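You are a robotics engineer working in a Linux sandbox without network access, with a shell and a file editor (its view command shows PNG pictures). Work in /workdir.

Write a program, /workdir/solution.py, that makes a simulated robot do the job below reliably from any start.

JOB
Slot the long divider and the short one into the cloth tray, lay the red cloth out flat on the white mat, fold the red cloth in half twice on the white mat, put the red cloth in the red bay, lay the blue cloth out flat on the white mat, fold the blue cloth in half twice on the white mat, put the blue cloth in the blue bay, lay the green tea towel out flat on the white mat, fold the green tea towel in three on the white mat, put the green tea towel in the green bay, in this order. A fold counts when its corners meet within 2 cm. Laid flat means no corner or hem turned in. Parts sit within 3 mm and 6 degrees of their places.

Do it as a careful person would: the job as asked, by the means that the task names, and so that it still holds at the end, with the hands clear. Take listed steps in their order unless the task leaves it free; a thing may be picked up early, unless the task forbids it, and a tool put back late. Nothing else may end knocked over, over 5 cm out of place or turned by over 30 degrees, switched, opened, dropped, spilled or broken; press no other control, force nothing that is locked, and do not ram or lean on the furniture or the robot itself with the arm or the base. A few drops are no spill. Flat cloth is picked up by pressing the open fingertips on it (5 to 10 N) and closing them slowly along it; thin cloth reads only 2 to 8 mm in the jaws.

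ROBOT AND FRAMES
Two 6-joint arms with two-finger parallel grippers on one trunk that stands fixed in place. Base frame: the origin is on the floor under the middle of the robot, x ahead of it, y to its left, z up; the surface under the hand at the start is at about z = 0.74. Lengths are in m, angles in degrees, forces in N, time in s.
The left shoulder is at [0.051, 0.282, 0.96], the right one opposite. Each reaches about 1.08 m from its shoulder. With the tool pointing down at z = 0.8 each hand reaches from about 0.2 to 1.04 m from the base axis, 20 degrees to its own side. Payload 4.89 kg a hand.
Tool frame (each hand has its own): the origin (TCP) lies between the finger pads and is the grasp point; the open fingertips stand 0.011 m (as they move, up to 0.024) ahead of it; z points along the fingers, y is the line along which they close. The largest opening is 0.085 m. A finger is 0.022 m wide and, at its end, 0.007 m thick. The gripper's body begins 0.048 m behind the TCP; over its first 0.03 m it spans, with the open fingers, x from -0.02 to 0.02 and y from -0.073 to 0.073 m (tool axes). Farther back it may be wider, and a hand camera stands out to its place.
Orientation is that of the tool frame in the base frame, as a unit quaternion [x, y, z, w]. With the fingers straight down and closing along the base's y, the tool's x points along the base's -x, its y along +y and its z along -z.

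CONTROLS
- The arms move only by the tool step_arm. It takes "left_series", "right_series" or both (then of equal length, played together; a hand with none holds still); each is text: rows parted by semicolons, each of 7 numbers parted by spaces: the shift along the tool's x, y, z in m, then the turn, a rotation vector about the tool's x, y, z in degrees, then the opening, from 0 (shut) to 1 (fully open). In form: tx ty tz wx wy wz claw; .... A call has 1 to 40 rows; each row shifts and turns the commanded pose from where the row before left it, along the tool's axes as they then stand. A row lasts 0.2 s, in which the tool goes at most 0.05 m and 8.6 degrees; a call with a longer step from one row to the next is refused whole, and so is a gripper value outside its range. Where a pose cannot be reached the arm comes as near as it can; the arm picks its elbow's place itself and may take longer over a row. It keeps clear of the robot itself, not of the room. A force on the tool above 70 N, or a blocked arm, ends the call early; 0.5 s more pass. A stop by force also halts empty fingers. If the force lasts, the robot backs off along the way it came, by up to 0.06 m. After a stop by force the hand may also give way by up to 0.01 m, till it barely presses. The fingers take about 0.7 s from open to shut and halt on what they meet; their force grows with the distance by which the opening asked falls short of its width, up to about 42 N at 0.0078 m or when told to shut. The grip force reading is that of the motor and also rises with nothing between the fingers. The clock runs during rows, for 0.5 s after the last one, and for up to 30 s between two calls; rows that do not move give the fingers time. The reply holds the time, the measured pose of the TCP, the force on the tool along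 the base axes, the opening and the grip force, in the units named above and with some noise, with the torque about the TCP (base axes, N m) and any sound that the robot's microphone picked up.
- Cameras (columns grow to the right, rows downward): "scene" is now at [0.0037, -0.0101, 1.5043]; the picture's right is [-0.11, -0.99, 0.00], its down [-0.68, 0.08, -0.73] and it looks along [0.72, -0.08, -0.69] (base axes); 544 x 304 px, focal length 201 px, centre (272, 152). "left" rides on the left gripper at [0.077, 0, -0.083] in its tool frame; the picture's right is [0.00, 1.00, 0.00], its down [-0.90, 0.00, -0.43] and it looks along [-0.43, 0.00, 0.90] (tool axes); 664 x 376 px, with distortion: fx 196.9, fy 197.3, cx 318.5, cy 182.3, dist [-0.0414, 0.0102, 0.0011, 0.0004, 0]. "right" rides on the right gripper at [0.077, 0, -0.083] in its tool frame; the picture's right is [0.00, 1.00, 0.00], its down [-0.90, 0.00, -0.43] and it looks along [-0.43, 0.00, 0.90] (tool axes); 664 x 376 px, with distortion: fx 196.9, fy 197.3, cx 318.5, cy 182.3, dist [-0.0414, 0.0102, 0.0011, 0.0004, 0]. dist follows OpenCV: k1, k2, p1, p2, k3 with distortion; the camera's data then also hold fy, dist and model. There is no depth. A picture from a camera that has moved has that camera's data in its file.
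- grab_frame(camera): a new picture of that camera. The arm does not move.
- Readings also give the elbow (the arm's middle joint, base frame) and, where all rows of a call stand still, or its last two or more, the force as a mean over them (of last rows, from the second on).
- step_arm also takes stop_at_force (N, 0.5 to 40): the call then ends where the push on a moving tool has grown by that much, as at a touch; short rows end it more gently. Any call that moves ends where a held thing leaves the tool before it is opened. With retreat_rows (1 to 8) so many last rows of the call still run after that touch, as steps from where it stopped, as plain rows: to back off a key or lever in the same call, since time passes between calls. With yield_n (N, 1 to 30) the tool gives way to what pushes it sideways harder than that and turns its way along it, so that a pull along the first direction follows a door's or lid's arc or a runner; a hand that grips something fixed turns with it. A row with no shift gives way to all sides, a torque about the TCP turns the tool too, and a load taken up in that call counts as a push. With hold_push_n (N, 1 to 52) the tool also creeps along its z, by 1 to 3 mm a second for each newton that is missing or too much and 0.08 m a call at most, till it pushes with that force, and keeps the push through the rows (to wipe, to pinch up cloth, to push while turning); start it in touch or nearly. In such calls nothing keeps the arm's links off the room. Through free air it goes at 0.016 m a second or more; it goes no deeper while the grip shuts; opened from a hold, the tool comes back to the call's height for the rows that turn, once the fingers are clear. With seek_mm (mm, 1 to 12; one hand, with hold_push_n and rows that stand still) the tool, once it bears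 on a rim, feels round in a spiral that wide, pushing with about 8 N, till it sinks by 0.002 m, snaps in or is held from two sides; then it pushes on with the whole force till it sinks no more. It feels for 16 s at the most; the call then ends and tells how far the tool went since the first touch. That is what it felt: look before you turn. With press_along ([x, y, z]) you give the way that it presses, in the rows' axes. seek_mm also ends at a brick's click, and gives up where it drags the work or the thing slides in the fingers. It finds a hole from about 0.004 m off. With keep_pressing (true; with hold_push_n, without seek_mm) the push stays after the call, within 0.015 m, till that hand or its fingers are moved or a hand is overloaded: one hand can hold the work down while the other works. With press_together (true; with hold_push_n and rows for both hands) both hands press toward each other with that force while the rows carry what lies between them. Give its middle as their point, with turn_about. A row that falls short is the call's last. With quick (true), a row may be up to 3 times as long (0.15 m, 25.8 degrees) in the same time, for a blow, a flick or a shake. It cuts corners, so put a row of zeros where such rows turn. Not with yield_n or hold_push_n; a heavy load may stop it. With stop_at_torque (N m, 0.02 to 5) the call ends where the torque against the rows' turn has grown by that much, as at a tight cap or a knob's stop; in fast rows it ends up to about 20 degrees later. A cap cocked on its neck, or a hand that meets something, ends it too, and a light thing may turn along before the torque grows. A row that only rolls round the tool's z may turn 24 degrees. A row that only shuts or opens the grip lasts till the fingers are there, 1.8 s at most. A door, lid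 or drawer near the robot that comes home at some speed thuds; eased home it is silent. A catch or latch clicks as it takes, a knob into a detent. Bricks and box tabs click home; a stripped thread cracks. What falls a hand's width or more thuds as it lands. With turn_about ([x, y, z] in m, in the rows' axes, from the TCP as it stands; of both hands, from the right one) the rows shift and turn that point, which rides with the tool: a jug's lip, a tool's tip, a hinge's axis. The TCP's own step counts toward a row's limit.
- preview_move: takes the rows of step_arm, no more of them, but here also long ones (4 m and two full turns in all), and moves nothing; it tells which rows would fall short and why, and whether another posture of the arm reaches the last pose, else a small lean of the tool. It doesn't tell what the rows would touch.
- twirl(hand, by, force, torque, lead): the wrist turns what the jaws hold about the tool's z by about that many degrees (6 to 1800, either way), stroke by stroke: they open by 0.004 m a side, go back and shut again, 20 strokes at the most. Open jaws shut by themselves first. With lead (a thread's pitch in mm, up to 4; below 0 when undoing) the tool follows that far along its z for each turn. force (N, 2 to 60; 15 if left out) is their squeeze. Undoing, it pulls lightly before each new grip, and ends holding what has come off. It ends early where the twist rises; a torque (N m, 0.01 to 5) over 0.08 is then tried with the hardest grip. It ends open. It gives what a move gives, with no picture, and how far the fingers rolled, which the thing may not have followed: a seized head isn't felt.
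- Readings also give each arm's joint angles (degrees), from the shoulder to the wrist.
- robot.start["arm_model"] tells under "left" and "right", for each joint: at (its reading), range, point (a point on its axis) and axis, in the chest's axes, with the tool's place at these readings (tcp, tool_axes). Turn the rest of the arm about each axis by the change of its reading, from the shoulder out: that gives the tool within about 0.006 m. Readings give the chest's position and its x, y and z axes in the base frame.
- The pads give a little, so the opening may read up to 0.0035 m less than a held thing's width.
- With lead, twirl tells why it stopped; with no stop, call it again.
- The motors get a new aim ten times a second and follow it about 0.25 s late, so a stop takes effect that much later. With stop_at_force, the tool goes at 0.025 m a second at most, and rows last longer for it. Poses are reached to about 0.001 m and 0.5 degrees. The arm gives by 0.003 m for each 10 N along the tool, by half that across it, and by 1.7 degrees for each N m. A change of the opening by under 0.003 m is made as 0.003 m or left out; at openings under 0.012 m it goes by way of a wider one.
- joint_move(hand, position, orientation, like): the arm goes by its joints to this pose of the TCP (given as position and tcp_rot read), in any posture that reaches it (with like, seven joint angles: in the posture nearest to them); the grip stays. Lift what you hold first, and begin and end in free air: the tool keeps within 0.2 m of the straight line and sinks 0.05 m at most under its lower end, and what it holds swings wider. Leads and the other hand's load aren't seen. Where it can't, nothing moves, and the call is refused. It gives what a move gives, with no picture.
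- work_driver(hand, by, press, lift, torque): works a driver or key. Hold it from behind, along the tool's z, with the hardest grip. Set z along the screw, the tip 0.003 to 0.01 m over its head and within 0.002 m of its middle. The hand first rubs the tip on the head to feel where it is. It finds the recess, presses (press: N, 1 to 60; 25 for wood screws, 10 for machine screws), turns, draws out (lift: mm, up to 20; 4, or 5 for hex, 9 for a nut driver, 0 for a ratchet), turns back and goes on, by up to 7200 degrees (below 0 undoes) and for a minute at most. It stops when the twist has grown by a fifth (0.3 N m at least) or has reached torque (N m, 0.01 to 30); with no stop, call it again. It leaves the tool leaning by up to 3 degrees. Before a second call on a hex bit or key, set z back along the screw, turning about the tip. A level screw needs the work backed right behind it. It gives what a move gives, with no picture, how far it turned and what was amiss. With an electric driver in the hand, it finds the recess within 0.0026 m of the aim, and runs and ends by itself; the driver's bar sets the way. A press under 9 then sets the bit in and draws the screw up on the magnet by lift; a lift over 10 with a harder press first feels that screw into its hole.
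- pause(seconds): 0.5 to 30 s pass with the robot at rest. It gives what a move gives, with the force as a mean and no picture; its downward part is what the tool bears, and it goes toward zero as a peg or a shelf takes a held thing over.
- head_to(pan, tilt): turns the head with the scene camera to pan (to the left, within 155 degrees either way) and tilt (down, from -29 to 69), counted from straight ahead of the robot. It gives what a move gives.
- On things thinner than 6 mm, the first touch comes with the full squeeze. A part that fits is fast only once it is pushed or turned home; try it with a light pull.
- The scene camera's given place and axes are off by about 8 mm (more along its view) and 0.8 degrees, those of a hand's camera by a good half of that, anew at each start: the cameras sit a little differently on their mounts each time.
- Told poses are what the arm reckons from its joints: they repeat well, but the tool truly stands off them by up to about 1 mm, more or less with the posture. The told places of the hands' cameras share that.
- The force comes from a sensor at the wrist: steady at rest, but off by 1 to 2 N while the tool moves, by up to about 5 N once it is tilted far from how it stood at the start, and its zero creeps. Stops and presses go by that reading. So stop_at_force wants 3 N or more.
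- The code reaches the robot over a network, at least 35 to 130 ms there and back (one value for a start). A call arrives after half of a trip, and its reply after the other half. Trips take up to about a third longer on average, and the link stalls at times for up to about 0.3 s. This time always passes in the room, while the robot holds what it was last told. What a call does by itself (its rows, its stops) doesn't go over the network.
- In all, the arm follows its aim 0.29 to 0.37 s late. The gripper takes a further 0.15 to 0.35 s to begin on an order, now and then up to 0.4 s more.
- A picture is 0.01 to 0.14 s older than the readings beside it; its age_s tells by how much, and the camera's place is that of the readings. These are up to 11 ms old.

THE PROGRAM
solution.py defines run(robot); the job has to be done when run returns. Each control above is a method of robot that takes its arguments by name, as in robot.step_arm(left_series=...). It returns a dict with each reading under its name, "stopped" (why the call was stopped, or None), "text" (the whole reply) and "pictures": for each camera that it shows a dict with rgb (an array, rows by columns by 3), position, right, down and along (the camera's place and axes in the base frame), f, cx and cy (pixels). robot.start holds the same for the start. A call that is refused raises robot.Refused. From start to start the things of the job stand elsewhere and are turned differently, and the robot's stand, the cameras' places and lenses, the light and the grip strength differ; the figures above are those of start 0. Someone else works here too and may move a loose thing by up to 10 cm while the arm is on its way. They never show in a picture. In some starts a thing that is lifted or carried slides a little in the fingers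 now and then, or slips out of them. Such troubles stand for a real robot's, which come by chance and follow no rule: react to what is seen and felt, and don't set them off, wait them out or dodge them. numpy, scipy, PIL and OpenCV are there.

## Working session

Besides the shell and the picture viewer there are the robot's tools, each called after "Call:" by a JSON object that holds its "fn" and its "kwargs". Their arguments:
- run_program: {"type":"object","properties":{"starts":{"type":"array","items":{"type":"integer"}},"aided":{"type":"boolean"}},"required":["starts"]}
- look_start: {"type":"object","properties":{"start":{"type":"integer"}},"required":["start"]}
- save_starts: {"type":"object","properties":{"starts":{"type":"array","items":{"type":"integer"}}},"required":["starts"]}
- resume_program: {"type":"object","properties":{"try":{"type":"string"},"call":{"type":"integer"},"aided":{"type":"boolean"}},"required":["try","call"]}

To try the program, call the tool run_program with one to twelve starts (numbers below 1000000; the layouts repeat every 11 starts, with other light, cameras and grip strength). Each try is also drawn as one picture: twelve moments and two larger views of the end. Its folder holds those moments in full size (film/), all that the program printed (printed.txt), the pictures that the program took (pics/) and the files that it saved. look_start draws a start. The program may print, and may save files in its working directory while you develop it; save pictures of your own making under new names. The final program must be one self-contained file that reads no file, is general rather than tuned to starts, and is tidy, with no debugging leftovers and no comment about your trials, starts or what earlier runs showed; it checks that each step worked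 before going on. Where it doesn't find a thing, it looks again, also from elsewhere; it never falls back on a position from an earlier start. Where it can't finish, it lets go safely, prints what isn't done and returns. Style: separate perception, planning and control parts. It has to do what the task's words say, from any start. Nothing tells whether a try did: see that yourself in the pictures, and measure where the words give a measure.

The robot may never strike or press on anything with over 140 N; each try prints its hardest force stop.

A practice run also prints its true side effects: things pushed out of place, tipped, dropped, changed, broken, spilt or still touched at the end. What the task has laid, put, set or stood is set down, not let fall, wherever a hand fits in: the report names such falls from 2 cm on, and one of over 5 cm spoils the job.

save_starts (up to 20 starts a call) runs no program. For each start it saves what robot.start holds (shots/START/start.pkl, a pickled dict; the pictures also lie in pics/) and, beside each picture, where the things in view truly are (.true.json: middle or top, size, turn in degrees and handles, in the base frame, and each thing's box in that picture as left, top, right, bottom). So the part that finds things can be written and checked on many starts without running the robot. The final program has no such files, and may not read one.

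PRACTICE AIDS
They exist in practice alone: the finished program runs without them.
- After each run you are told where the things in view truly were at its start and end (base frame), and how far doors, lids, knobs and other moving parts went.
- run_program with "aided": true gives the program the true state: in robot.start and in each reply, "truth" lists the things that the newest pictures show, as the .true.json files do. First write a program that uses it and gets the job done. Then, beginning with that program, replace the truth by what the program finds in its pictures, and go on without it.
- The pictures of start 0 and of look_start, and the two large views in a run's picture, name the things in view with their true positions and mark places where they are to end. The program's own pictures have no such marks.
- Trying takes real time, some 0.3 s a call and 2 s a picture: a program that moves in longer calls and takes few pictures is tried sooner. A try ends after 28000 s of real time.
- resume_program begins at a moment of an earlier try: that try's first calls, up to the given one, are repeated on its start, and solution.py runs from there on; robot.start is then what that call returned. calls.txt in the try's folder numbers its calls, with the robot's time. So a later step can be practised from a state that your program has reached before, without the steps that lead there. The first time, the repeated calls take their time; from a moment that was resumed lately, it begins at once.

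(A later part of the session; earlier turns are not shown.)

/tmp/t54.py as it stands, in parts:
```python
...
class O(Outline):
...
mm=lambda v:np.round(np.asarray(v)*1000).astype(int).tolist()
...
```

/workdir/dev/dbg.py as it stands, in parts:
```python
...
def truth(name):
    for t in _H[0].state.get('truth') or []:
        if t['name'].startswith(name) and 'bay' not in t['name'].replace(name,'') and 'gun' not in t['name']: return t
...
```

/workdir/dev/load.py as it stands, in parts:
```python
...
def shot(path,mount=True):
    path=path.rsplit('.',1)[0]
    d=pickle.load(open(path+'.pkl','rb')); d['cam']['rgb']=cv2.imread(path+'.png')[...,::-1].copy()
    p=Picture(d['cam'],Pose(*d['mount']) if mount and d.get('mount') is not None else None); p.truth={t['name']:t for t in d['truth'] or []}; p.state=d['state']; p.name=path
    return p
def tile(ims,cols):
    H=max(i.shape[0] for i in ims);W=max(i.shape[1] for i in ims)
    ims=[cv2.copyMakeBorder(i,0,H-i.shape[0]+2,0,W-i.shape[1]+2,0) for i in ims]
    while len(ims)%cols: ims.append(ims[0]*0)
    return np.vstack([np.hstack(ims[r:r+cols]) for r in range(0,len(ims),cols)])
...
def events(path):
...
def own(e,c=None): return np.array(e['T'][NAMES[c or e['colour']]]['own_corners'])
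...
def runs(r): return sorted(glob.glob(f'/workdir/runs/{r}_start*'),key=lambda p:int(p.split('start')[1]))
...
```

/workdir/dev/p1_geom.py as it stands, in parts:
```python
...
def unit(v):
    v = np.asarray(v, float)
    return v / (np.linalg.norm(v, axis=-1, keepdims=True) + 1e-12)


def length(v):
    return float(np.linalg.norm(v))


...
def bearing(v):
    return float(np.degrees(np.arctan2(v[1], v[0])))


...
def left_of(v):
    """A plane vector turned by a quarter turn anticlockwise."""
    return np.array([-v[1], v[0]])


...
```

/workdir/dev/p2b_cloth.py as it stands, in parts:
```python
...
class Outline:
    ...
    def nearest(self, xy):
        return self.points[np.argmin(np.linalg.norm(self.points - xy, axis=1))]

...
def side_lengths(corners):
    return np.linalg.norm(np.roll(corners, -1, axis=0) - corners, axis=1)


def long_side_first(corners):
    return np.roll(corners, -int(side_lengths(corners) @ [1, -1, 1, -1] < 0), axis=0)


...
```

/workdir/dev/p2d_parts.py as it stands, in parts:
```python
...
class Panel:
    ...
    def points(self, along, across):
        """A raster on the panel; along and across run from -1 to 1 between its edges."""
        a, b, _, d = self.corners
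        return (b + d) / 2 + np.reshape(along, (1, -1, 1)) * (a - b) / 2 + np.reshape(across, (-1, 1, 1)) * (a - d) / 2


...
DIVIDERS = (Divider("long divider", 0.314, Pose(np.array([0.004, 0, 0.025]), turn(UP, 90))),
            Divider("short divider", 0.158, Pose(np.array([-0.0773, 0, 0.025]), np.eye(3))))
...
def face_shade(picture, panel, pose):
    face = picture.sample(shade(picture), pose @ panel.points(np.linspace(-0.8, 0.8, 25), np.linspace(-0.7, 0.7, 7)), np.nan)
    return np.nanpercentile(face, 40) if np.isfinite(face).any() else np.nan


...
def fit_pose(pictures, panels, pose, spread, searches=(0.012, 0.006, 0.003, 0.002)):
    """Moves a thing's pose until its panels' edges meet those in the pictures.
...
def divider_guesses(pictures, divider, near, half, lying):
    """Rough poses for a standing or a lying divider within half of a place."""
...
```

```bash
cd /workdir; cat > /tmp/t58.py <<'E'
exec(open('/tmp/t54.py').read().split('R={}')[0])
out=[]
for run in ('040','041','048'):
  for f in runs(run):
    E=events(f)
    for i,e in enumerate(E):
        if e['ev']=='flat':
            v=[x for x in E[:i] if x['ev']=='view'][-1]; o=O(v['points']); c=own(v)
            if c is None: continue
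            box=long_side_first(o.box()); along=unit(np.roll(box,-1,axis=0)-box)
            tips=o.points[np.argmax(o.points@(np.roll(along,1,axis=0)-along).T,axis=0)]
            dent=[];bulge=[]
            for k in range(4):
                marks=np.linspace(tips[k],tips[k-3],13)[2:-2]; n=left_of(unit(tips[k-3]-tips[k])); d=[(o.nearest(m)-m)@n for m in marks]
                dent.append(max(d)); bulge.append(-min(d))
            off=[length(t-c[np.argmin(np.linalg.norm(c[:,:2]-t,axis=1)),:2]) for t in tips]
            lo=[t for t in v['truth'] if t['name'].startswith(e['colour']) and 'lies_open' in t][0]['lies_open']
            out.append((mm(max(off)),run,f.split('start')[1],e['colour'][0],lo,round(v['area'],2),'true',mm(min(side_lengths(c[:,:2])%0.1+.2)),'z',mm(c[:,2].max()-.742),'tips',mm(min(side_lengths(tips)[[1,3]].min(),(side_lengths(tips)[[0,2]]-0.1*(e['colour']=='green')).min())),'dent',mm(max(dent)),'bulge',mm(max(bulge))))
print(len(out))
for o in sorted(out,key=lambda o:-o[0])[:22]: print(*o)
print('..')
for o in sorted(out,key=lambda o:-o[-1])[:10]: print(*o)
for k,n in((-1,'bulge'),(-3,'dent'),(-5,'tips'),(-9,'true')): print(n,np.percentile([o[k] for o in out],[0,10,25,50,75,90,100]))
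E
python3 /tmp/t58.py; grep -h -A8 'FLAT green' runs/04[01]_start*/log.txt | grep -c SCOOP; grep -h -E 'SCOOP [13] |RES (L3|bay) green' runs/041_start*/log.txt | grep -E 'SCOOP 3|green' | cut -c1-150 | head -40
```

```text
66
13 040 112 b 0.96 0.97 true 229 z 12 tips 231 dent -1 bulge 9
13 040 118 g 0.98 0.99 true 224 z 6 tips 226 dent -2 bulge 11
13 040 123 b 0.99 1.0 true 219 z 10 tips 225 dent -2 bulge 13
11 040 114 b 0.96 0.98 true 224 z 20 tips 233 dent 7 bulge 5
11 041 2 g 0.96 0.98 true 224 z 14 tips 226 dent 5 bulge 10
11 041 10 g 0.98 0.97 true 221 z 16 tips 229 dent 2 bulge 8
10 040 113 g 0.98 0.98 true 219 z 15 tips 227 dent -2 bulge 13
10 040 130 g 0.95 0.96 true 232 z 14 tips 227 dent 4 bulge 11
10 048 22 r 0.97 0.96 true 228 z 14 tips 233 dent 3 bulge 6
9 040 117 b 0.97 0.98 true 234 z 13 tips 229 dent -1 bulge 6
9 041 8 g 1.0 0.99 true 231 z 7 tips 229 dent -1 bulge 12
9 048 30 r 0.96 0.95 true 235 z 9 tips 232 dent 4 bulge 5
9 048 40 r 0.96 0.96 true 234 z 8 tips 228 dent 1 bulge 11
9 048 40 b 0.98 0.99 true 226 z 14 tips 226 dent 2 bulge 13
8 040 114 r 0.96 0.96 true 222 z 12 tips 226 dent -1 bulge 9
8 040 114 g 0.95 0.96 true 226 z 6 tips 227 dent 2 bulge 11
8 040 115 r 0.98 0.98 true 241 z 8 tips 234 dent 0 bulge 6
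8 040 119 g 0.94 0.94 true 222 z 13 tips 224 dent 4 bulge 16
8 040 121 r 0.95 0.96 true 237 z 19 tips 235 dent 6 bulge 5
8 040 123 g 0.96 0.96 true 224 z 14 tips 225 dent 2 bulge 9
8 041 7 g 0.97 0.97 true 217 z 12 tips 227 dent 1 bulge 10
8 048 36 b 0.95 0.96 true 225 z 18 tips 229 dent 2 bulge 5
..
8 040 119 g 0.94 0.94 true 222 z 13 tips 224 dent 4 bulge 16
10 040 113 g 0.98 0.98 true 219 z 15 tips 227 dent -2 bulge 13
13 040 123 b 0.99 1.0 true 219 z 10 tips 225 dent -2 bulge 13
9 048 40 b 0.98 0.99 true 226 z 14 tips 226 dent 2 bulge 13
6 040 117 g 0.95 0.95 true 227 z 19 tips 226 dent 6 bulge 12
5 041 0 g 0.96 0.96 true 229 z 16 tips 227 dent 1 bulge 12
9 041 8 g 1.0 0.99 true 231 z 7 tips 229 dent -1 bulge 12
8 040 114 g 0.95 0.96 true 226 z 6 tips 227 dent 2 bulge 11
13 040 118 g 0.98 0.99 true 224 z 6 tips 226 dent -2 bulge 11
10 040 130 g 0.95 0.96 true 232 z 14 tips 227 dent 4 bulge 11
bulge [ 4.   5.   6.   7.   9.  11.5 16. ]
dent [-2.  -1.   1.   2.   3.   4.5  9. ]
tips [224.   225.5  227.   229.   231.75 235.   239.  ]
true [217. 222. 226. 231. 235. 239. 241.]
0
  RES L3 green 149 sides [225, 104, 227, 105]  [6 2 z13] [12 20 z2] [-2 4 z7] [3 16 z9] box [247, 113]
  RES L3 green 158 sides [220, 104, 224, 106]  [5 5 z11] [10 26 z-1] [1 8 z-15] [2 19 z9] box [251, 113]
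  SCOOP 3 [3.3] ok
  RES bay green 172 sides [220, 103, 241, 85]  [13 7 z12] [16 31 z4] [5 10 z9] [23 7 z6] box [258, 121]
  RES L3 green 176 sides [241, 94, 223, 86]  [18 6 z12] [13 4 z9] [10 5 z18] [16 24 z2] box [251, 117]
  RES L3 green 184 sides [242, 98, 223, 86]  [17 2 z1] [12 8 z9] [9 6 z15] [18 23 z-2] box [252, 119]
  SCOOP 3 [3.5] ok
  RES bay green 198 sides [242, 92, 223, 90]  [13 5 z16] [15 8 z8] [13 9 z18] [19 23 z4] box [255, 120]
  RES L3 green 186 sides [241, 91, 226, 94]  [9 1 z12] [22 6 z8] [8 10 z5] [19 12 z3] box [248, 121]
  RES L3 green 194 sides [237, 91, 220, 93]  [9 3 z-11] [21 8 z9] [8 12 z5] [19 16 z-12] box [248, 120]
  SCOOP 3 [3.1] ok
  RES bay green 208 sides [242, 82, 217, 92]  [10 11 z7] [30 2 z11] [11 16 z6] [19 20 z5] box [254, 121]
  RES L3 green 214 sides [232, 104, 222, 91]  [0 12 z10] [5 6 z17] [6 4 z11] [24 25 z16] box [250, 114]
  RES L3 green 222 sides [235, 104, 220, 91]  [0 16 z10] [5 1 z-7] [5 2 z-13] [23 31 z16] box [252, 114]
  SCOOP 3 [3.4] ok
  RES bay green 236 sides [238, 109, 223, 85]  [14 4 z6] [3 16 z16] [11 4 z14] [27 31 z18] box [258, 121]
  RES L3 green 286 sides [232, 94, 239, 101]  [10 -2 z12] [15 15 z2] [10 3 z12] [7 4 z7] box [245, 118]
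  RES L3 green 295 sides [225, 93, 237, 100]  [4 4 z10] [15 17 z-9] [9 2 z-10] [13 7 z7] box [246, 116]
  SCOOP 3 [3.3] ok
  RES bay green 309 sides [229, 93, 242, 88]  [8 8 z10] [18 16 z5] [9 7 z11] [25 5 z10] box [253, 120]
  RES L3 green 282 sides [222, 103, 242, 105]  [4 27 z11] [5 3 z13] [5 2 z16] [7 7 z13] box [251, 114]
  RES L3 green 290 sides [222, 103, 243, 105]  [3 31 z11] [6 3 z6] [1 2 z3] [4 10 z13] box [256, 110]
  SCOOP 3 [3.2] ok
  RES bay green 304 sides [243, 108, 244, 88]  [10 5 z14] [8 7 z13] [1 11 z17] [19 2 z9] box [255, 117]
  RES L3 green 213 sides [231, 91, 230, 86]  [16 6 z16] [23 14 z8] [2 2 z11] [14 20 z15] box [251, 115]
  RES L3 green 221 sides [233, 91, 233, 86]  [14 2 z8] [20 19 z8] [3 6 z10] [13 15 z4] box [254, 113]
  SCOOP 3 [3.3] ok
  RES bay green 235 sides [230, 87, 232, 99]  [6 4 z17] [26 24 z12] [5 4 z14] [11 21 z12] box [257, 115]
```

```bash
cd /workdir; cat > /tmp/t59.py <<'E'
exec(open('/workdir/dev/load.py').read())
import collections
R=collections.defaultdict(list)
for run in ('040','041','048'):
  for f in runs(run):
    E=[e for e in events(f) if e['ev'] in('plan','flat')]; 
    for a,b in zip(E,E[1:]):
        if a['ev']=='plan' and a.get('flaws') and a['colour']==b['colour']:
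            fa=sum(x[2] for x in a['flaws']); fb=0 if b['ev']=='flat' or b.get('what')=='shift' and not b['flaws'] else sum(x[2] for x in b.get('flaws') or [(0,0,200)])
            R[(a['colour']=='green',a['what'])].append((fa,fb))
for k,v in sorted(R.items()):
    v=np.array(v); print(k,len(v),'flat',(v[:,1]==0).mean().round(2),'better',(v[:,1]<v[:,0]-10).mean().round(2),'worse',(v[:,1]>v[:,0]+10).mean().round(2),'median before',np.median(v[:,0]))
E
python3 /tmp/t59.py; cat dev/p2d_parts.py | sed -n 95,253p
```

```text
(False, 'comb') 13 flat 0.08 better 0.54 worse 0.0 median before 60.0
(False, 'lift') 13 flat 0.0 better 0.31 worse 0.54 median before 69.0
(False, 'over') 80 flat 0.41 better 0.61 worse 0.2 median before 37.5
(False, 'overhang') 46 flat 0.11 better 0.48 worse 0.28 median before 61.5
(False, 'shift') 3 flat 0.33 better 0.67 worse 0.0 median before 64.0
(True, 'comb') 46 flat 0.15 better 0.33 worse 0.39 median before 61.5
(True, 'lift') 60 flat 0.0 better 0.4 worse 0.3 median before 62.5
(True, 'over') 37 flat 0.32 better 0.68 worse 0.19 median before 57.0
(True, 'overhang') 46 flat 0.04 better 0.35 worse 0.2 median before 54.5
(True, 'shift') 4 flat 0.0 better 0.25 worse 0.25 median before 83.0
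def fit_pose(pictures, panels, pose, spread, searches=(0.012, 0.006, 0.003, 0.002)):
    """Moves a thing's pose until its panels' edges meet those in the pictures.

    spread tells how far it may shift along and turn about its own axes. Returns the pose and, for each edge,
    the share of its places in view that agree, which is nan where no picture shows it.
    """
    edges = [(panel, k) for panel in panels for k in range(4)]
    spread, x = np.r_[spread, 0.0005], np.zeros(7)       # the last number is how far blur swells the panels

    def moved(x):
        return pose @ small_pose(x * spread)

    def placed(edge, x):
        panel, k = edges[edge]
        corners = moved(x) @ panel.corners
        return corners[k], corners[(k + 1) % 4], corners.mean(axis=0), panel

    def misses(sighting, x):
        edge, eye, rays = sighting
        a, b, centre, panel = placed(edge, x)
        outward = unit(np.cross(b - a, rays))
        outward *= np.sign(outward[0] @ (a - centre))
        return outward @ (a - eye) + x[6] * spread[6] + panel.thickness / 2 * abs(outward @ unit(np.cross(b - a, centre - a)))

    for search in searches:
        sightings, shown = [], np.zeros(len(edges))
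        for picture, (number, panel) in itertools.product(pictures, enumerate(panels)):
            image = likeness(picture, panel, moved(x))
            for edge in range(4 * number, 4 * number + 4):
                rays, count = sight_edge(picture, image, *placed(edge, x)[:3], search + panel.thickness / 2)
                shown[edge] += count
                sightings += [(edge, picture.pose.p, rays)] * (len(rays) > 0)
        if not sightings:
            return pose, np.where(shown > 2, 0.0, np.nan)
        x = optimize.least_squares(lambda x: np.concatenate([misses(s, x) / (search / 4) for s in sightings] + [x]),
                                   x, loss="soft_l1", max_nfev=25).x
    agree = np.zeros(len(edges))
    for sighting in sightings:
        agree[sighting[0]] += (abs(misses(sighting, x)) < 0.9 * searches[-1]).sum()
    return moved(x), np.where(shown > 2, agree / np.maximum(shown, 1), np.nan)


def best_matches(layers, grid, shapes, yaws, count=1):
    """(place, yaw) of the best matches of a pattern on a grid; shapes gives its weights, a function of x and y, for each layer."""
    cells, found = Grid((0.0, 0.0), 60.5 * grid.cell, grid.cell).points(0.0)[..., :2] + grid.cell / 2, []
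    for yaw in yaws:
        x, y = np.moveaxis(cells @ turn(UP, yaw)[:2, :2], -1, 0)
        score = sum(cv2.filter2D(layer.astype(np.float32), -1, shape(x, y).astype(np.float32), borderType=cv2.BORDER_CONSTANT)
                    for layer, shape in zip(layers, shapes))
        for _ in range(count):
            _, top, _, pixel = cv2.minMaxLoc(score)
            found.append((top, grid.to_world(pixel), yaw))
            cv2.circle(score, pixel, int(0.015 / grid.cell), -1.0, -1)
    matches = []
    for _, place, yaw in sorted(found, key=lambda match: -match[0]):
        if all(length(place - other) > 0.015 or abs(wrap(yaw - was, 180)) > 12 for other, was in matches):
            matches.append((place, yaw))
    return matches[:count]


def evenly(mask):
    return mask / max(mask.sum(), 1)


def find_tray(pictures, near, colours):
    """The pose of the tray's floor from the labels of these colours, or None."""
    grid, z = Grid(near.p, 0.27, 0.003), TABLE_Z + TRAY_FLOOR
    layers = [np.clip(colour_map(pictures, colour, grid, z)[0], 0, 2) for colour in colours]

    def shape(middle):
        def weights(x, y):
            beyond = np.maximum(abs(x - middle[0]) - LABEL_SIZE[0] / 2, abs(y - middle[1]) - LABEL_SIZE[1] / 2)
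            return evenly(beyond < 0) - evenly((beyond > 0) & (beyond < 0.015))
        return weights

    (place, yaw), = best_matches(layers, grid, [shape(BAYS[c]) for c in colours], bearing(near.R[:, 0]) + np.arange(-30, 31, 3))
    pose, agree = fit_pose(pictures, [label(c) for c in colours], Pose(at_height(place, z), turn(UP, yaw)),
                           [0.01, 0.01, 0.001, 0, 0, 3], (0.005, 0.003, 0.002))
    return Pose(at_height(pose.p, z), turn(UP, bearing(pose.R[:, 0]))) if (agree > 0.6).sum() > 1.5 * len(colours) else None


def tray_is_at(picture, tray):
    """Whether the labels that a picture shows lie where this pose of the tray has them."""
    seen, agree = fit_pose([picture], [label(c) for c in BAYS], tray, [0.005, 0.005, 0, 0, 0, 2], (0.004, 0.002))
    return (agree > 0.6).sum() >= 4 and length(seen.p - tray.p) < 0.003 and seen.angle_to(tray) < 1.2


def divider_guesses(pictures, divider, near, half, lying):
    """Rough poses for a standing or a lying divider within half of a place."""
    grid, end = Grid(near, half + divider.length / 2, 0.003), divider.length / 2
    images = [np.clip((135 - shade(p)) / 55, 0, 1) for p in pictures]

    def dark_at(heights):
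        samples = np.array([p.sample(image, grid.points(TABLE_Z + z), np.nan) for p, image in zip(pictures, images) for z in heights])
        return np.nansum(samples, axis=0) / (np.isfinite(samples).sum(axis=0) + 0.2 * len(heights))

    def band(x, y, along, across):
        return evenly((abs(x) >= along[0]) & (abs(x) < along[1]) & (abs(y) >= across[0]) & (abs(y) < across[1]))

    def plate(width):
        return lambda x, y: band(x, y, (0, end), (0, width)) - 0.6 * band(x, y, (end + 0.004, end + 0.022), (0, width))

    if lying:
        layers = [dark_at((0.008,))] * 2
        shapes = [plate(0.02), lambda x, y: -0.8 * band(x, y, (0, end), (0.029, 0.045))]
    else:
        layers = [dark_at((0.024, 0.034, 0.044)), dark_at((0.062, 0.068))]
        shapes = [plate(0.003), lambda x, y: -0.7 * band(x, y, (0, end), (0, 0.003))]
    return [Pose(at_height(place, TABLE_Z + (0.008 if lying else 0.028)), turn(UP, yaw) @ turn([1, 0, 0], 90 * lying))
            for place, yaw in best_matches(layers, grid, shapes, np.arange(0, 180, 3), count=3)]


def find_divider(pictures, divider, near, half, lying):
    """The poses that fit a divider's edges, the best first, each with whether it is beyond doubt."""
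    fits = []
    for guess in divider_guesses(pictures, divider, near, half, lying):
        spread = [0.01, 0.01, 0.01, 12, 3, 5] if lying else [0.01, 0.01, 0.003, 0, 0, 3]
        pose, agree = fit_pose(pictures, [divider.panel], guess, spread, (0.012, 0.006, 0.003, 0.0025))
        top, foot, ends = np.nan_to_num([agree[0], agree[2], np.fmin(agree[1], agree[3])])
        if lying:       # the grey stand is of much the same size as a lying divider
            sure = ends > 0.25 and min(top, foot) > 0.45 and any(face_shade(p, divider.panel, pose) < 76 for p in pictures)
        else:
            sure = ends > 0.25 and top > 0.6 and abs(pose.p[2] - guess.p[2]) < 0.009
        fits.append((top + foot + np.nansum(agree[1::2]) + sure, pose, sure))
    return [(pose, sure) for score, pose, sure in sorted(fits, key=lambda fit: -fit[0]) if score > 0.6]


def ribs_down(pictures, divider, pose):
    """A lying divider's pose, turned so that the ribs at its middle, if it has any, are at its foot."""
    def unevenness(across):
        points = pose @ divider.panel.points(np.linspace(-0.1, 0.1, 33), across)
        return np.nansum([np.nan_to_num(p.sample(shade(p), points, np.nan).std(axis=1)) for p in pictures])

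    heights = np.linspace(0.35, 0.8, 6)
    return pose if unevenness(-heights) >= unevenness(heights) else pose @ Pose(np.zeros(3), turn([0, 1, 0], 180))


def shows_bare(pictures, places, divider, pose):
    """Whether the pictures show the bright table or mat at these places, apart from a divider that lies at this pose."""
    covered = (abs(pose.inverse() @ places)[:, ::2] < [divider.length / 2 + 0.006, PLATE_HEIGHT / 2 + 0.006]).all(axis=1)
    return (covered | (np.max([p.sample(p.rgb.min(axis=2), places[None])[0] for p in pictures], axis=0) > 112)).all()


def top_edge_shows(picture, divider, pose):
    """Whether a picture from close by shows a divider's dark edge where this pose has it."""
    line = pose @ divider.panel.points(np.linspace(-0.9, 0.9, 40), [0.9])
    levels = np.array([picture.sample(shade(picture), line + k * pose.R[:, 1], np.nan)[0] for k in np.arange(-6, 7) / 1000]).min(axis=0)
    return (levels > 135).sum() <= 0.35 * np.isfinite(levels).sum()


def stands_at(pictures, divider, pose):
    """Whether all of a divider's face shows darker at this pose than the tray's floor round about."""
    ratios = []
    for picture in pictures:
        face, beyond = (picture.sample(shade(picture), pose @ divider.panel.points(np.linspace(-0.8, 0.8, 30), across), np.nan)
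                        for across in (np.linspace(-0.5, 0.6, 5), np.r_[-3:-1.6:4j, 1.6:3:4j]))
        if np.isfinite(face).mean() > 0.5:
            ratios.append(np.nanpercentile(face, 80) / np.nanpercentile(beyond, 70))
    return bool(ratios) and min(ratios) < 0.72
```

```bash
cd /workdir; cat dev/p4c_parts.py; grep -n -E 'DIV|DONE' runs/040_start110/log.txt | cut -c1-200 | head
```

```text
class Tray:
    """Keeps track of where the loose tray stands."""

    def __init__(self, mover, bench):
        self.mover = mover
        self.pose = Pose(at_height(bench.mat + turn(UP, bench.yaw)[:2, :2] @ [0.03, -0.37], TABLE_Z), turn(UP, bench.yaw))

    def bay(self, colour):
        return self.pose @ Pose(at_height(BAYS[colour], 0.0), np.eye(3))

    def nearest(self, xy):
        """The place within the tray's walls that is nearest to this one."""
        return (self.pose @ np.clip(self.pose.inverse() @ at_height(xy, TABLE_Z), -TRAY_HALF, TRAY_HALF))[:2]

    def look(self, colours, bearings=(-35, 40)):
        """Updates the pose from the labels of these colours; returns the pictures."""
        pictures = []
        for yaw, distance in [(yaw, 0.24) for yaw in bearings] + [(0, 0.36), (70, 0.3), (-70, 0.3)]:
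            pictures += self.mover.look_at("right", self.pose.p, [yaw, yaw - 15, yaw + 15], distance=distance, steepness=72)
            pose = len(pictures) >= len(bearings) and find_tray(pictures, self.pose, colours)
            if pose:
                self.pose = pose
                return pictures
        raise Setback("the tray was not found")


class DividerHandler:
    """Finds the dividers, picks them up, passes them to the right hand and slots them into the tray."""

    def __init__(self, hands, mover, bench, tray):
        self.hands, self.mover, self.bench, self.tray = hands, mover, bench, tray
        self.reach = mover.reach
        self.planner = DividerPlanner(self.reach, bench)
        self.grip = None            # how the divider in work is held
        self.last_seen = {}         # where each divider was when a hand last had it
        self.pictures = []          # the newest close pictures of a divider that is in no hand
        self.draws = 0              # how often a lying divider has been drawn aside; -1 after a grip on it has failed

    def note(self, tag, *things):
        pass

    def look_at_face(self, side, pose, askew=0.0, **how):
        facing = wrap(bearing(pose.R[:, 0]) + 90, 180)
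        return self.mover.look_at(side, pose.p, [facing + askew + k for k in (0, 15, -15, 30, -30, 50, -50)], **how)

    def search(self, divider, middle, lying):
        """The pose of a divider near a place, seen first from afar and then from close by, or None."""
        side = SIDES[bool(lying and middle[1] < self.bench.mat[1] + 0.05)]
        self.mover.rest(other_side(side))
        pictures = [p for yaw in (-25, 20) for p in self.mover.look_at(side, middle, [yaw, yaw - 20, yaw + 20], distance=0.4,
                                                                       steepness=65 if lying else 50)]
        tried = []
        for rough, _ in pictures and find_divider(pictures, divider, middle, 0.25, lying):
            if all(length((rough.p - place)[:2]) > 0.05 for place in tried):
                tried.append(rough.p)
                close = self.look_at_face(side, rough, 20, steepness=42) + self.look_at_face(side, rough, -20, steepness=80 if lying else 66)
                for pose, sure in close and find_divider(close, divider, rough.p, 0.12, lying):
                    if sure and 0.58 < pose.p[0] < 1.2 and abs(pose.p[1] - self.bench.mat[1]) < 0.52:
                        self.pictures = close
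                        return ribs_down(close, divider, pose) if lying else pose
        return None

    def locate(self, divider):
        """The pose of a divider that is in no hand."""
        places = [(self.bench.mat + shift, False) for shift in ([0.27, 0.25], [0.24, 0.33], [0.3, 0.1], [0.05, 0.0])]
        if divider.name in self.last_seen:
            near = self.last_seen[divider.name][:2]
            if length(near - self.tray.pose.p[:2]) < TRAY_HALF and self.seated(divider):
                return self.tray.pose @ divider.seat
            places = [(near + shift, lying) for shift in ([0, 0], [0.04, 0.08]) for lying in (False, True)] + places[:1]
        for middle, lying in places:
            pose = self.search(divider, at_height(middle, TABLE_Z), lying)
            if pose:
                return pose
        raise Setback(f"the {divider.name} was not found")

    def has_hold(self, grip):
        low, high = (0.04, 0.055) if grip.on_edges else (0.0008, 0.006)
        return low < self.hands.opening(grip.side) < high

    def held_pose(self):
        return self.hands.pose(self.grip.side) @ self.grip.tool.inverse()

    def check_hold(self, divider):
        self.last_seen[divider.name] = self.held_pose().p
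        if not self.has_hold(self.grip):
            raise Setback(f"the {self.grip.side} hand does not hold the {divider.name}")

    def close_on(self, divider, grip, seen, held):
        """Brings the open fingers over the top edge of a divider that is seen at one pose and shuts them for holding it at another."""
        hands, side, tool = self.hands, grip.side, held @ grip.tool
        claw = side + "_claw"
        self.mover.go({side: tool.backed(0.07)}, settle=True, **{claw: 1.0})
        if not top_edge_shows(hands.look(side), divider, seen):
            raise Setback(f"the {divider.name} is no longer where it was")
        hands.move({claw: 0.36}, {side: tool.backed(0.034)}, dict(rows=2))
        if hands.move({side: tool.backed(-0.002)}, stop_at_force=5):
            hands.move({side: tool.backed(0.07)})
            raise Setback(f"the fingers met something on their way to the {divider.name}")
        hands.move({side: tool, claw: 0.15, "rows": 5}, dict(rows=3))
        self.note("half shut", divider, held)
        hands.move({claw: 0.0})
        self.note("shut", divider, held)

    def carry(self, divider, tools, speed=0.14):
        stopped = self.hands.move(*[{self.grip.side: tool, "speed": speed} for tool in tools], dict(rows=2))
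        self.check_hold(divider)
        if stopped:
            raise Setback(f"carrying the {divider.name} was cut short: {stopped}")

    def measure(self, divider):
        """Corrects the grip by what the other hand's camera sees."""
        grip, pose, pictures = self.grip, self.held_pose(), []
        spread = [0.01, 0.005, 0, 5, 0, 6] if grip.on_edges else [0.01, 0, 0.01, 0, 6, 0]
        for askew in (0, 25, -25, 50, -50):
            pictures += self.look_at_face(other_side(grip.side), pose, askew, distance=0.2, steepness=75 if grip.on_edges else 45)
            self.check_hold(divider)
            seen, agree = fit_pose(pictures[-2:], [divider.panel], pose, spread, (0.03, 0.012, 0.006, 0.003, 0.002))
            self.note("measured", divider, seen, agree)
            if np.fmax(agree[1], agree[3]) > 0.6 and agree[2] > 0.6 and len(pictures) > grip.on_edges:
                self.grip = Grip(grip.side, seen.inverse() @ self.hands.pose(grip.side))
                return
        raise Setback(f"the {divider.name} is not to be seen in the hand")

    def pick_standing(self, divider, pose):
        in_stand = pose.p[2] > TABLE_Z + (PLATE_HEIGHT + STAND_FLOOR) / 2 and length(pose.p - self.tray.pose.p) > TRAY_HALF
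        grip, poses = self.planner.pick(divider, pose, in_stand)
        self.mover.rest(other_side(grip.side))
        self.close_on(divider, grip, pose, poses[0])
        self.grip = grip
        self.check_hold(divider)
        self.carry(divider, [pose @ grip.tool for pose in poses[1:3]], speed=0.04)
        self.carry(divider, [poses[3] @ grip.tool])

    def draw_free(self, divider, pose, is_bare):
        side, tool, shift = self.planner.draw_free(divider, pose, self.tray.pose, is_bare)
        push = self.mover.touch({side: tool}, 0.0, slack=0.006)[side]
        self.hands.nudge({side: [((push - 5) / ARM_STIFFNESS * UP, 0.0)] + [(shift / 12, 0.0)] * 12 + [(0.04 * UP, 0.0)]})
        self.draws = max(self.draws, 0) + 1

    def pick_lying(self, divider, pose):
        """Takes a lying divider by its edges; where the fingers cannot get round it, only draws it to a freer place."""
        def is_bare(places):
            return self.draws > 2 or shows_bare(self.pictures, places, divider, pose)

        self.last_seen[divider.name] = pose.p
        plan = self.draws >= 0 and self.planner.pick_lying(divider, pose, self.tray.pose, is_bare)
        if not plan:
            return self.draw_free(divider, pose, is_bare)
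        (side, tool), hands, self.draws = plan, self.hands, -1
        push = self.mover.touch({side: tool}, EDGE_CLAW)[side]
        claws = np.linspace(EDGE_CLAW, PLATE_HEIGHT / MAX_OPENING, 5)
        shifts = push / ARM_STIFFNESS / 4 * UP - np.diff(finger_reach(claws))[:, None] * tool.R[:, 2]
        hands.nudge({side: list(zip(shifts, claws[1:])) + [(0 * UP, 0.43)] * 4})
        self.grip = Grip(side, pose.inverse() @ hands.pose(side))
        self.note("edges", divider, pose)
        self.check_hold(divider)
        self.draws = 0
        self.carry(divider, [pose @ self.grip.tool for pose in self.planner.lifted(self.grip, pose)], speed=0.06)

    def hand_over(self, divider):
        """Passes the divider to the other hand."""
        giver = self.grip.side
        self.mover.rest(other_side(giver))
        for _ in range(3):
            plan = self.planner.handover(divider, self.grip, self.held_pose())
            if plan is None:
                raise Setback(f"the {divider.name} cannot be passed on")
            way, take = plan
            self.carry(divider, way)
            expected = self.held_pose()
            self.measure(divider)
            if length(expected.p - self.held_pose().p) < 0.012:
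                break
        self.close_on(divider, take, self.held_pose(), self.held_pose())
        if not self.has_hold(take):
            raise Setback(f"the {take.side} hand missed the {divider.name}")
        self.hands.move({giver + "_claw": self.hands.opening(giver) / MAX_OPENING + 0.35}, {giver: self.hands.pose(giver).backed(0.07)})
        self.grip = take

    def feel_down(self, divider, aim):
        """Lowers the divider past the rim step by step; returns None if it is in, else the end (1 or -1; 0 for both) that met something."""
        hands, side = self.hands, self.grip.side
        for height in (0.037, 0.036):
            self.carry(divider, [aim.raised(height) @ self.grip.tool], speed=0.05)
        self.note("over", divider, self.held_pose())
        force, torque = hands.force(side), hands.torque(side)
        for height in (0.031, 0.029, 0.027, 0.024, 0.02):
            hands.nudge({side: [((aim.p[2] + height - self.held_pose().p[2]) * UP, 0.0)] + [(0 * UP, 0.0)] * 3})
            push, twist = (hands.force(side) - force)[2], (hands.torque(side) - torque) @ aim.R[:, 1]
            self.note("step", divider, self.held_pose(), height, push, twist)
            if push > 5 or abs(twist) > 0.14:
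                return -np.sign(twist) * (abs(twist) > 0.03 * push)
        return None

    def insert(self, divider):
        """Brings the divider over its slots, lowers it into them, trying beside its aim where it meets the rim, and lets go."""
        hands, side = self.hands, self.grip.side
        self.mover.rest(other_side(side))
        for _ in range(3):
            way, seat = self.planner.to_seat(divider, self.grip, self.held_pose(), self.tray.pose)
            self.carry(divider, way)
            pictures = [hands.look(side)]
            if tray_is_at(pictures[0], self.tray.pose):
                break
            self.note("tray moved", divider, self.held_pose())
            self.carry(divider, [hands.pose(side).shifted([-0.04, 0.05, 0.04])])
            self.tray.pose = find_tray(pictures + [hands.look(side)], self.tray.pose, list(BAYS)) or self.tray.pose
        along = 0.0
        for aside in (0.0, 0.0, 0.0, 0.0025, 0.0025, -0.0025, -0.0025):
            aim = seat.shifted(seat.R @ [along, aside, 0])
            end = self.feel_down(divider, aim)
            if end is None:
                break
            along -= 0.0015 * end
        else:
            raise Setback(f"the {divider.name} does not find its slots")
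        hands.nudge({side: [(-0.002 * UP, 0.0)] * 14}, stop_at_force=10)
        self.check_hold(divider)
        self.note("down", divider, self.held_pose())
        if self.held_pose().p[2] - seat.p[2] > 0.004:
            raise Setback(f"the {divider.name} sticks in its slots")
        hands.move({side + "_claw": 0.3}, {side: hands.pose(side).raised(0.08)})
        self.grip = None

    def seated(self, divider):
        """Whether the divider is seen to stand at its seat."""
        facing = wrap(bearing((self.tray.pose @ divider.seat).R[:, 1]), 180)
        pictures = self.tray.look(list(BAYS), (-35, 40) if abs(facing) < 45 else (-70, 70))
        return stands_at(pictures, divider, self.tray.pose @ divider.seat)

    def regroup(self):
        """After a setback, lifts the hands clear; a hand that still holds the divider keeps it."""
        hands = self.hands
        self.grip = self.grip if self.grip and self.has_hold(self.grip) else None
        for side in SIDES:
            pose, keeps = hands.pose(side), self.grip and self.grip.side == side
            if not keeps:
                hands.move({side + "_claw": max(hands.claw[side], hands.opening(side) / MAX_OPENING + 0.3)}, {side: pose.backed(0.05)})
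            elif self.held_pose().p[2] < CARRY_Z - 0.01:
                hands.move({side: pose.raised(CARRY_Z - self.held_pose().p[2]), "speed": 0.06})

    def show(self, divider):
        """Brings the held divider upright over the mat, where the other hand's camera sees its face."""
        pose = self.held_pose()
        if length(pose.p - self.planner.meeting) > 0.13 or abs(pose.R[0, 1]) < 0.85:
            self.mover.rest(other_side(self.grip.side))
            self.carry(divider, self.planner.to_mat(self.grip, pose))

    def advance(self, divider):
        """Takes the next step with a divider; returns whether it is now in its slots."""
        if self.grip is None:
            pose = self.locate(divider)
            self.note("located", divider, pose)
            (self.pick_standing if abs(pose.R[2, 2]) > 0.8 else self.pick_lying)(divider, pose)
        elif not self.grip.suits_slotting():
            self.hand_over(divider)
        else:
            self.show(divider)
            self.measure(divider)
            if self.grip.suits_slotting():
                self.insert(divider)
                return self.seated(divider)
        return False

    def put_down(self):
        """Sets a divider that is still held down on the mat."""
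        if self.grip:
            hands, side = self.hands, self.grip.side
            self.mover.rest(other_side(side))
            hands.move(*[{side: tool, "speed": 0.14} for tool in self.planner.to_mat(self.grip, self.held_pose())])
            hands.move({side: hands.pose(side).raised(TABLE_Z - CARRY_Z)}, stop_at_force=4)
            hands.move({side + "_claw": 1.0}, {side: hands.pose(side).backed(0.08)})
            self.grip = None

    def slot(self, divider):
        """Slots one divider into the tray."""
        troubles = [f"the {divider.name} is not seen in its slots"]
        self.tray.look(list(BAYS), (0, 80, -80))
        for _ in range(30):
            try:
                if self.advance(divider):
                    return
            except Setback as setback:
                troubles.append(str(setback))
                self.note("setback", divider, self.tray.pose, setback)
                self.regroup()
                if troubles.count(str(setback)) == 6:
                    break
        self.put_down()
        raise Setback(troubles[-1])
95:  DONE long divider ([0.773, -0.451, 0.769], -90.0) T193
120:  DIV setback short divider the left hand does not hold the short divider
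168:  DIV setback short divider the short divider was not found
216:  DIV setback short divider the short divider was not found
264:  DIV setback short divider the short divider was not found
312:  DIV setback short divider the short divider was not found
360:  DIV setback short divider the short divider was not found
412:  DIV setback short divider the short divider was not found
```

```bash
cd /workdir; cat dev/load.py | head -40; sed -n 116,170p runs/040_start110/log.txt | cut -c1-150 | grep -E 'grab|DIV'; cat /tmp/t13.py
```

```text
import sys, os, pickle, json, glob
PARTS=sorted(glob.glob('/workdir/dev/p[0-9]*.py'))
for f in PARTS: exec(compile(open(f).read(),f,'exec'))
np.set_printoptions(precision=3,suppress=True,linewidth=200)
def start(i): return pickle.load(open(f'/workdir/shots/{i}/start.pkl','rb'))
def shot(path,mount=True):
    path=path.rsplit('.',1)[0]
    d=pickle.load(open(path+'.pkl','rb')); d['cam']['rgb']=cv2.imread(path+'.png')[...,::-1].copy()
    p=Picture(d['cam'],Pose(*d['mount']) if mount and d.get('mount') is not None else None); p.truth={t['name']:t for t in d['truth'] or []}; p.state=d['state']; p.name=path
    return p
def tile(ims,cols):
    H=max(i.shape[0] for i in ims);W=max(i.shape[1] for i in ims)
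    ims=[cv2.copyMakeBorder(i,0,H-i.shape[0]+2,0,W-i.shape[1]+2,0) for i in ims]
    while len(ims)%cols: ims.append(ims[0]*0)
    return np.vstack([np.hstack(ims[r:r+cols]) for r in range(0,len(ims),cols)])
def truths(i):
    T={}
    for f in glob.glob(f'/workdir/shots/{i}/pics/*.true.json'):
        d=json.load(open(f)); d=d if isinstance(d,list) else d.get('things',d)
        for t in d: T[t['name']]=t
    return T
def reach_of(i):
    st=start(i); r=Reach({h:ArmModel(st['arm_model'][h],np.array(st['chest position'])) for h in SIDES}); r.wall_y=truths(i)['white mat']['top'][1]-0.56; return r
def events(path):
    out=[]
    if not os.path.exists(path+'/events.pkl'): return out
    with open(path+'/events.pkl','rb') as f:
        try:
            while True:
                e=pickle.load(f); e['T']={t['name']:t for t in e['truth'] or []}; out.append(e)
        except EOFError: pass
    return out
NAMES={'red':'red cloth','blue':'blue cloth','green':'green tea towel'}
def own(e,c=None): return np.array(e['T'][NAMES[c or e['colour']]]['own_corners'])
def opn(e,c=None): return e['T'][NAMES[c or e['colour']]]['lies_open']
def topz(e,c=None): return e['T'][NAMES[c or e['colour']]]['top_z']
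def runs(r): return sorted(glob.glob(f'/workdir/runs/{r}_start*'),key=lambda p:int(p.split('start')[1]))
def dataset(*names):
    D=sum((pickle.load(open(f'/workdir/sets/{n}.pkl','rb')) for n in names),[])
    for d in D:
  DIV setback short divider the left hand does not hold the short divider
[123] grab_frame left 1s t=244.4  
[125] grab_frame left 1s t=246.9  
[127] grab_frame left 1s t=250.7  
[129] grab_frame left 1s t=253.2  
[132] grab_frame left 1s t=257.8  
[134] grab_frame left 1s t=260.2  
[136] grab_frame left 1s t=264.1  
[138] grab_frame left 1s t=267.9  
[141] grab_frame left 1s t=273.0  
[143] grab_frame left 1s t=275.5  
[145] grab_frame left 1s t=279.3  
[147] grab_frame left 1s t=281.8  
[150] grab_frame left 1s t=286.8  
[152] grab_frame left 1s t=289.3  
[154] grab_frame left 1s t=293.3  
[156] grab_frame left 1s t=297.0  
[159] grab_frame left 1s t=302.1  
[161] grab_frame left 1s t=304.6  
[163] grab_frame left 1s t=308.3  
[165] grab_frame left 1s t=310.8  
  DIV setback short divider the short divider was not found
exec(open('/workdir/dev/load.py').read())
import time
def pb(R): return f"{np.degrees(np.arctan2(-R[2,2],R[0,2])):.0f}/{np.degrees(np.arcsin(R[1,2])):.0f}"
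def desc(m):
    if not m: return 'NONE'
    return ' '.join(f"{s[0]}:{pb(m.scoop[-1][s].R)}→{pb(m.course[-1][s].R)}" for s in m.scoop[0])
def sspin(s):
    ps=[next(iter(q.values())) for q in s.path]; return sum(wrap(bearing(b.R[:,0])-bearing(a.R[:,0])) for a,b in zip(ps,ps[1:]))
def pres(P,q,facing,shape,jut=None):
    jut=jut or shape.jut
    q=facing_first(q,heading(facing)); s=P.presenting(q,shape,jut)
    if not s: print('   NO SLIDE',facing,shape); return None
    st=np.mean([p.p[:2] for p in s.path[0].values()],0)
    return near_side_first((q-st)@turn(UP,sspin(s))[:2,:2].T+s.end)
def tw(q,a): return (q-q.mean(0))@turn(UP,a)[:2,:2].T+q.mean(0)
for my in (-0.03,-0.08,-0.18,-0.28,-0.38):
    P=planner_for(my); E=EdgePlanner(P.reach,P.bench); C,G=CLOTHS[0],CLOTHS[2]; c=P.place_for(C); t=time.time(); print('my',my)
    print('  sq turns',[pres(P,rect(c,.245,.245),f,C.flat) is not None for f in (0,90,-90)])
    q=pres(P,rect(c,.245,.245),180,C.flat); print('  f1',[desc(E.folding_over(tw(q,a),.004,STROKE)) for a in (0,4,-4)]); t0=time.time()
    print('  over',[desc(E.turning_over(tw(q,a),c,.245)) for a in (0,4,-4)],round((time.time()-t0)/3,1))
    g=P.place_for(G); qt=pres(P,rect(g,.245,.345),180,G.flat); print('  over towel',qt is not None and [desc(E.turning_over(tw(qt,a),g,.245)) for a in (0,3,-3)])
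    q=pres(P,rect(q.mean(0)+[.06,0],.1225,.245),-90,C.folds[0].shape); print('  f2',[desc(E.folding_over(tw(q,a),.004,STROKE)) for a in (0,5,-5)])
    T=Pose(np.array([0.77,my-0.37,0.744]),np.eye(3))
    q4=pres(P,rect(q.mean(0)+[.06,0],.1225,.1225,0),0,C.folded,0.03)
    print('  ',[desc(E.into_bay(q4,0.025,T@Pose(at_height(BAYS[col],0),np.eye(3)),{0:0.008,-90:0.008})) for col in ('red','blue')])
    print('  towel turn',[pres(P,rect(g+d,.245,.345,a),f,G.flat) is not None for f in (90,-90) for d,a in (([0,0],0),([.015,-.015],0),([.01,-.01],5),([-.01,.01],-5))],
       'back',[P.shifting(q,g,P.askew(q,G)) is not None for q in (rect(g+d,.345,.245,a) for d,a in (([0,0],3),([0,0],-3),([.02,0],20),([0,0],-20)))])
    q=pres(P,rect(g,.245,.345),90,G.flat)
    if q is None: continue
    print('  t1',q.mean(0),[desc(E.folding_over(tw(q,a),.121,STROKE)) for a in (0,3,-3)])
    q=pres(P,rect(q.mean(0)+[.057,0],.23,.245),0,G.folds[0].shape); print('  t2',q.mean(0),[desc(E.folding_over(tw(q,a),.005,STROKE)) for a in (0,3,-3)])
    q=pres(P,rect(q.mean(0)+[.057,0],.115,.245),-90,G.folded,0.03)
    print('  bay',q.mean(0),desc(E.into_bay(q,0,T@Pose(at_height(BAYS['green'],0),np.eye(3)),{90:0.065,-90:0.022})),round(time.time()-t,1),'s')
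```

```bash
cd /workdir; cat > /tmp/t60.py <<'E'
exec(open('/workdir/dev/load.py').read())
D=DIVIDERS[1]; ims=[]
for a,b in ((136,138),(154,156)):
    P=[shot(f'/workdir/runs/040_start110/g{n:04d}_left.png') for n in (a,b)]; t=P[0].truth.get('short divider'); print({k:v for k,v in t.items() if k in('centre','yaw','size','tilt')})
    for guess in divider_guesses(P,D,np.array(t['centre']),0.12,True):
        pose,agree=fit_pose(P,[D.panel],guess,[0.01,0.01,0.01,12,3,5],(0.012,0.006,0.003,0.0025)); print(pose.p,round(bearing(pose.R[:,0])),pose.R[2].round(2),agree,[face_shade(p,D.panel,pose) for p in P])
    ims+=[p.rgb[...,::-1] for p in P]
cv2.imwrite('/workdir/v/a.png',tile(ims,2))
E
python3 /tmp/t60.py
```

```text
{'centre': [0.896, 0.208, 0.753], 'size': [0.158, 0.003, 0.05], 'yaw': -95.0, 'tilt': 75}
[0.9   0.207 0.754] 83 [0.04 1.   0.03] [0.78  0.857 0.32  0.857] [np.float32(45.121395), np.float32(51.104984)]
[0.9   0.206 0.755] 88 [ 0.1   0.99 -0.02] [0.68  0.857 0.32  0.714] [np.float32(45.38545), np.float32(51.112858)]
[0.9   0.209 0.758] 75 [-0.05  0.99 -0.12] [0.62  0.214 0.18  0.571] [np.float32(45.781544), np.float32(50.307045)]
{'centre': [0.896, 0.208, 0.753], 'size': [0.158, 0.003, 0.05], 'yaw': -95.0, 'tilt': 75}
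[0.899 0.207 0.754] 83 [0.05 1.   0.06] [0.68  1.    0.32  0.929] [np.float32(45.20739), np.float32(49.904186)]
[0.9   0.206 0.755] 88 [ 0.1   0.99 -0.01] [0.68  0.929 0.32  0.714] [np.float32(45.354557), np.float32(50.981903)]
[0.902 0.21  0.755] 69 [-0.06  0.99 -0.14] [0.34  0.357 0.4   0.429] [np.float32(44.56746), np.float32(49.681442)][ WARN:0@3.185] global loadsave.cpp:1063 imwrite_ Unsupported depth image for selected encoder is fallbacked to CV_8U.
```

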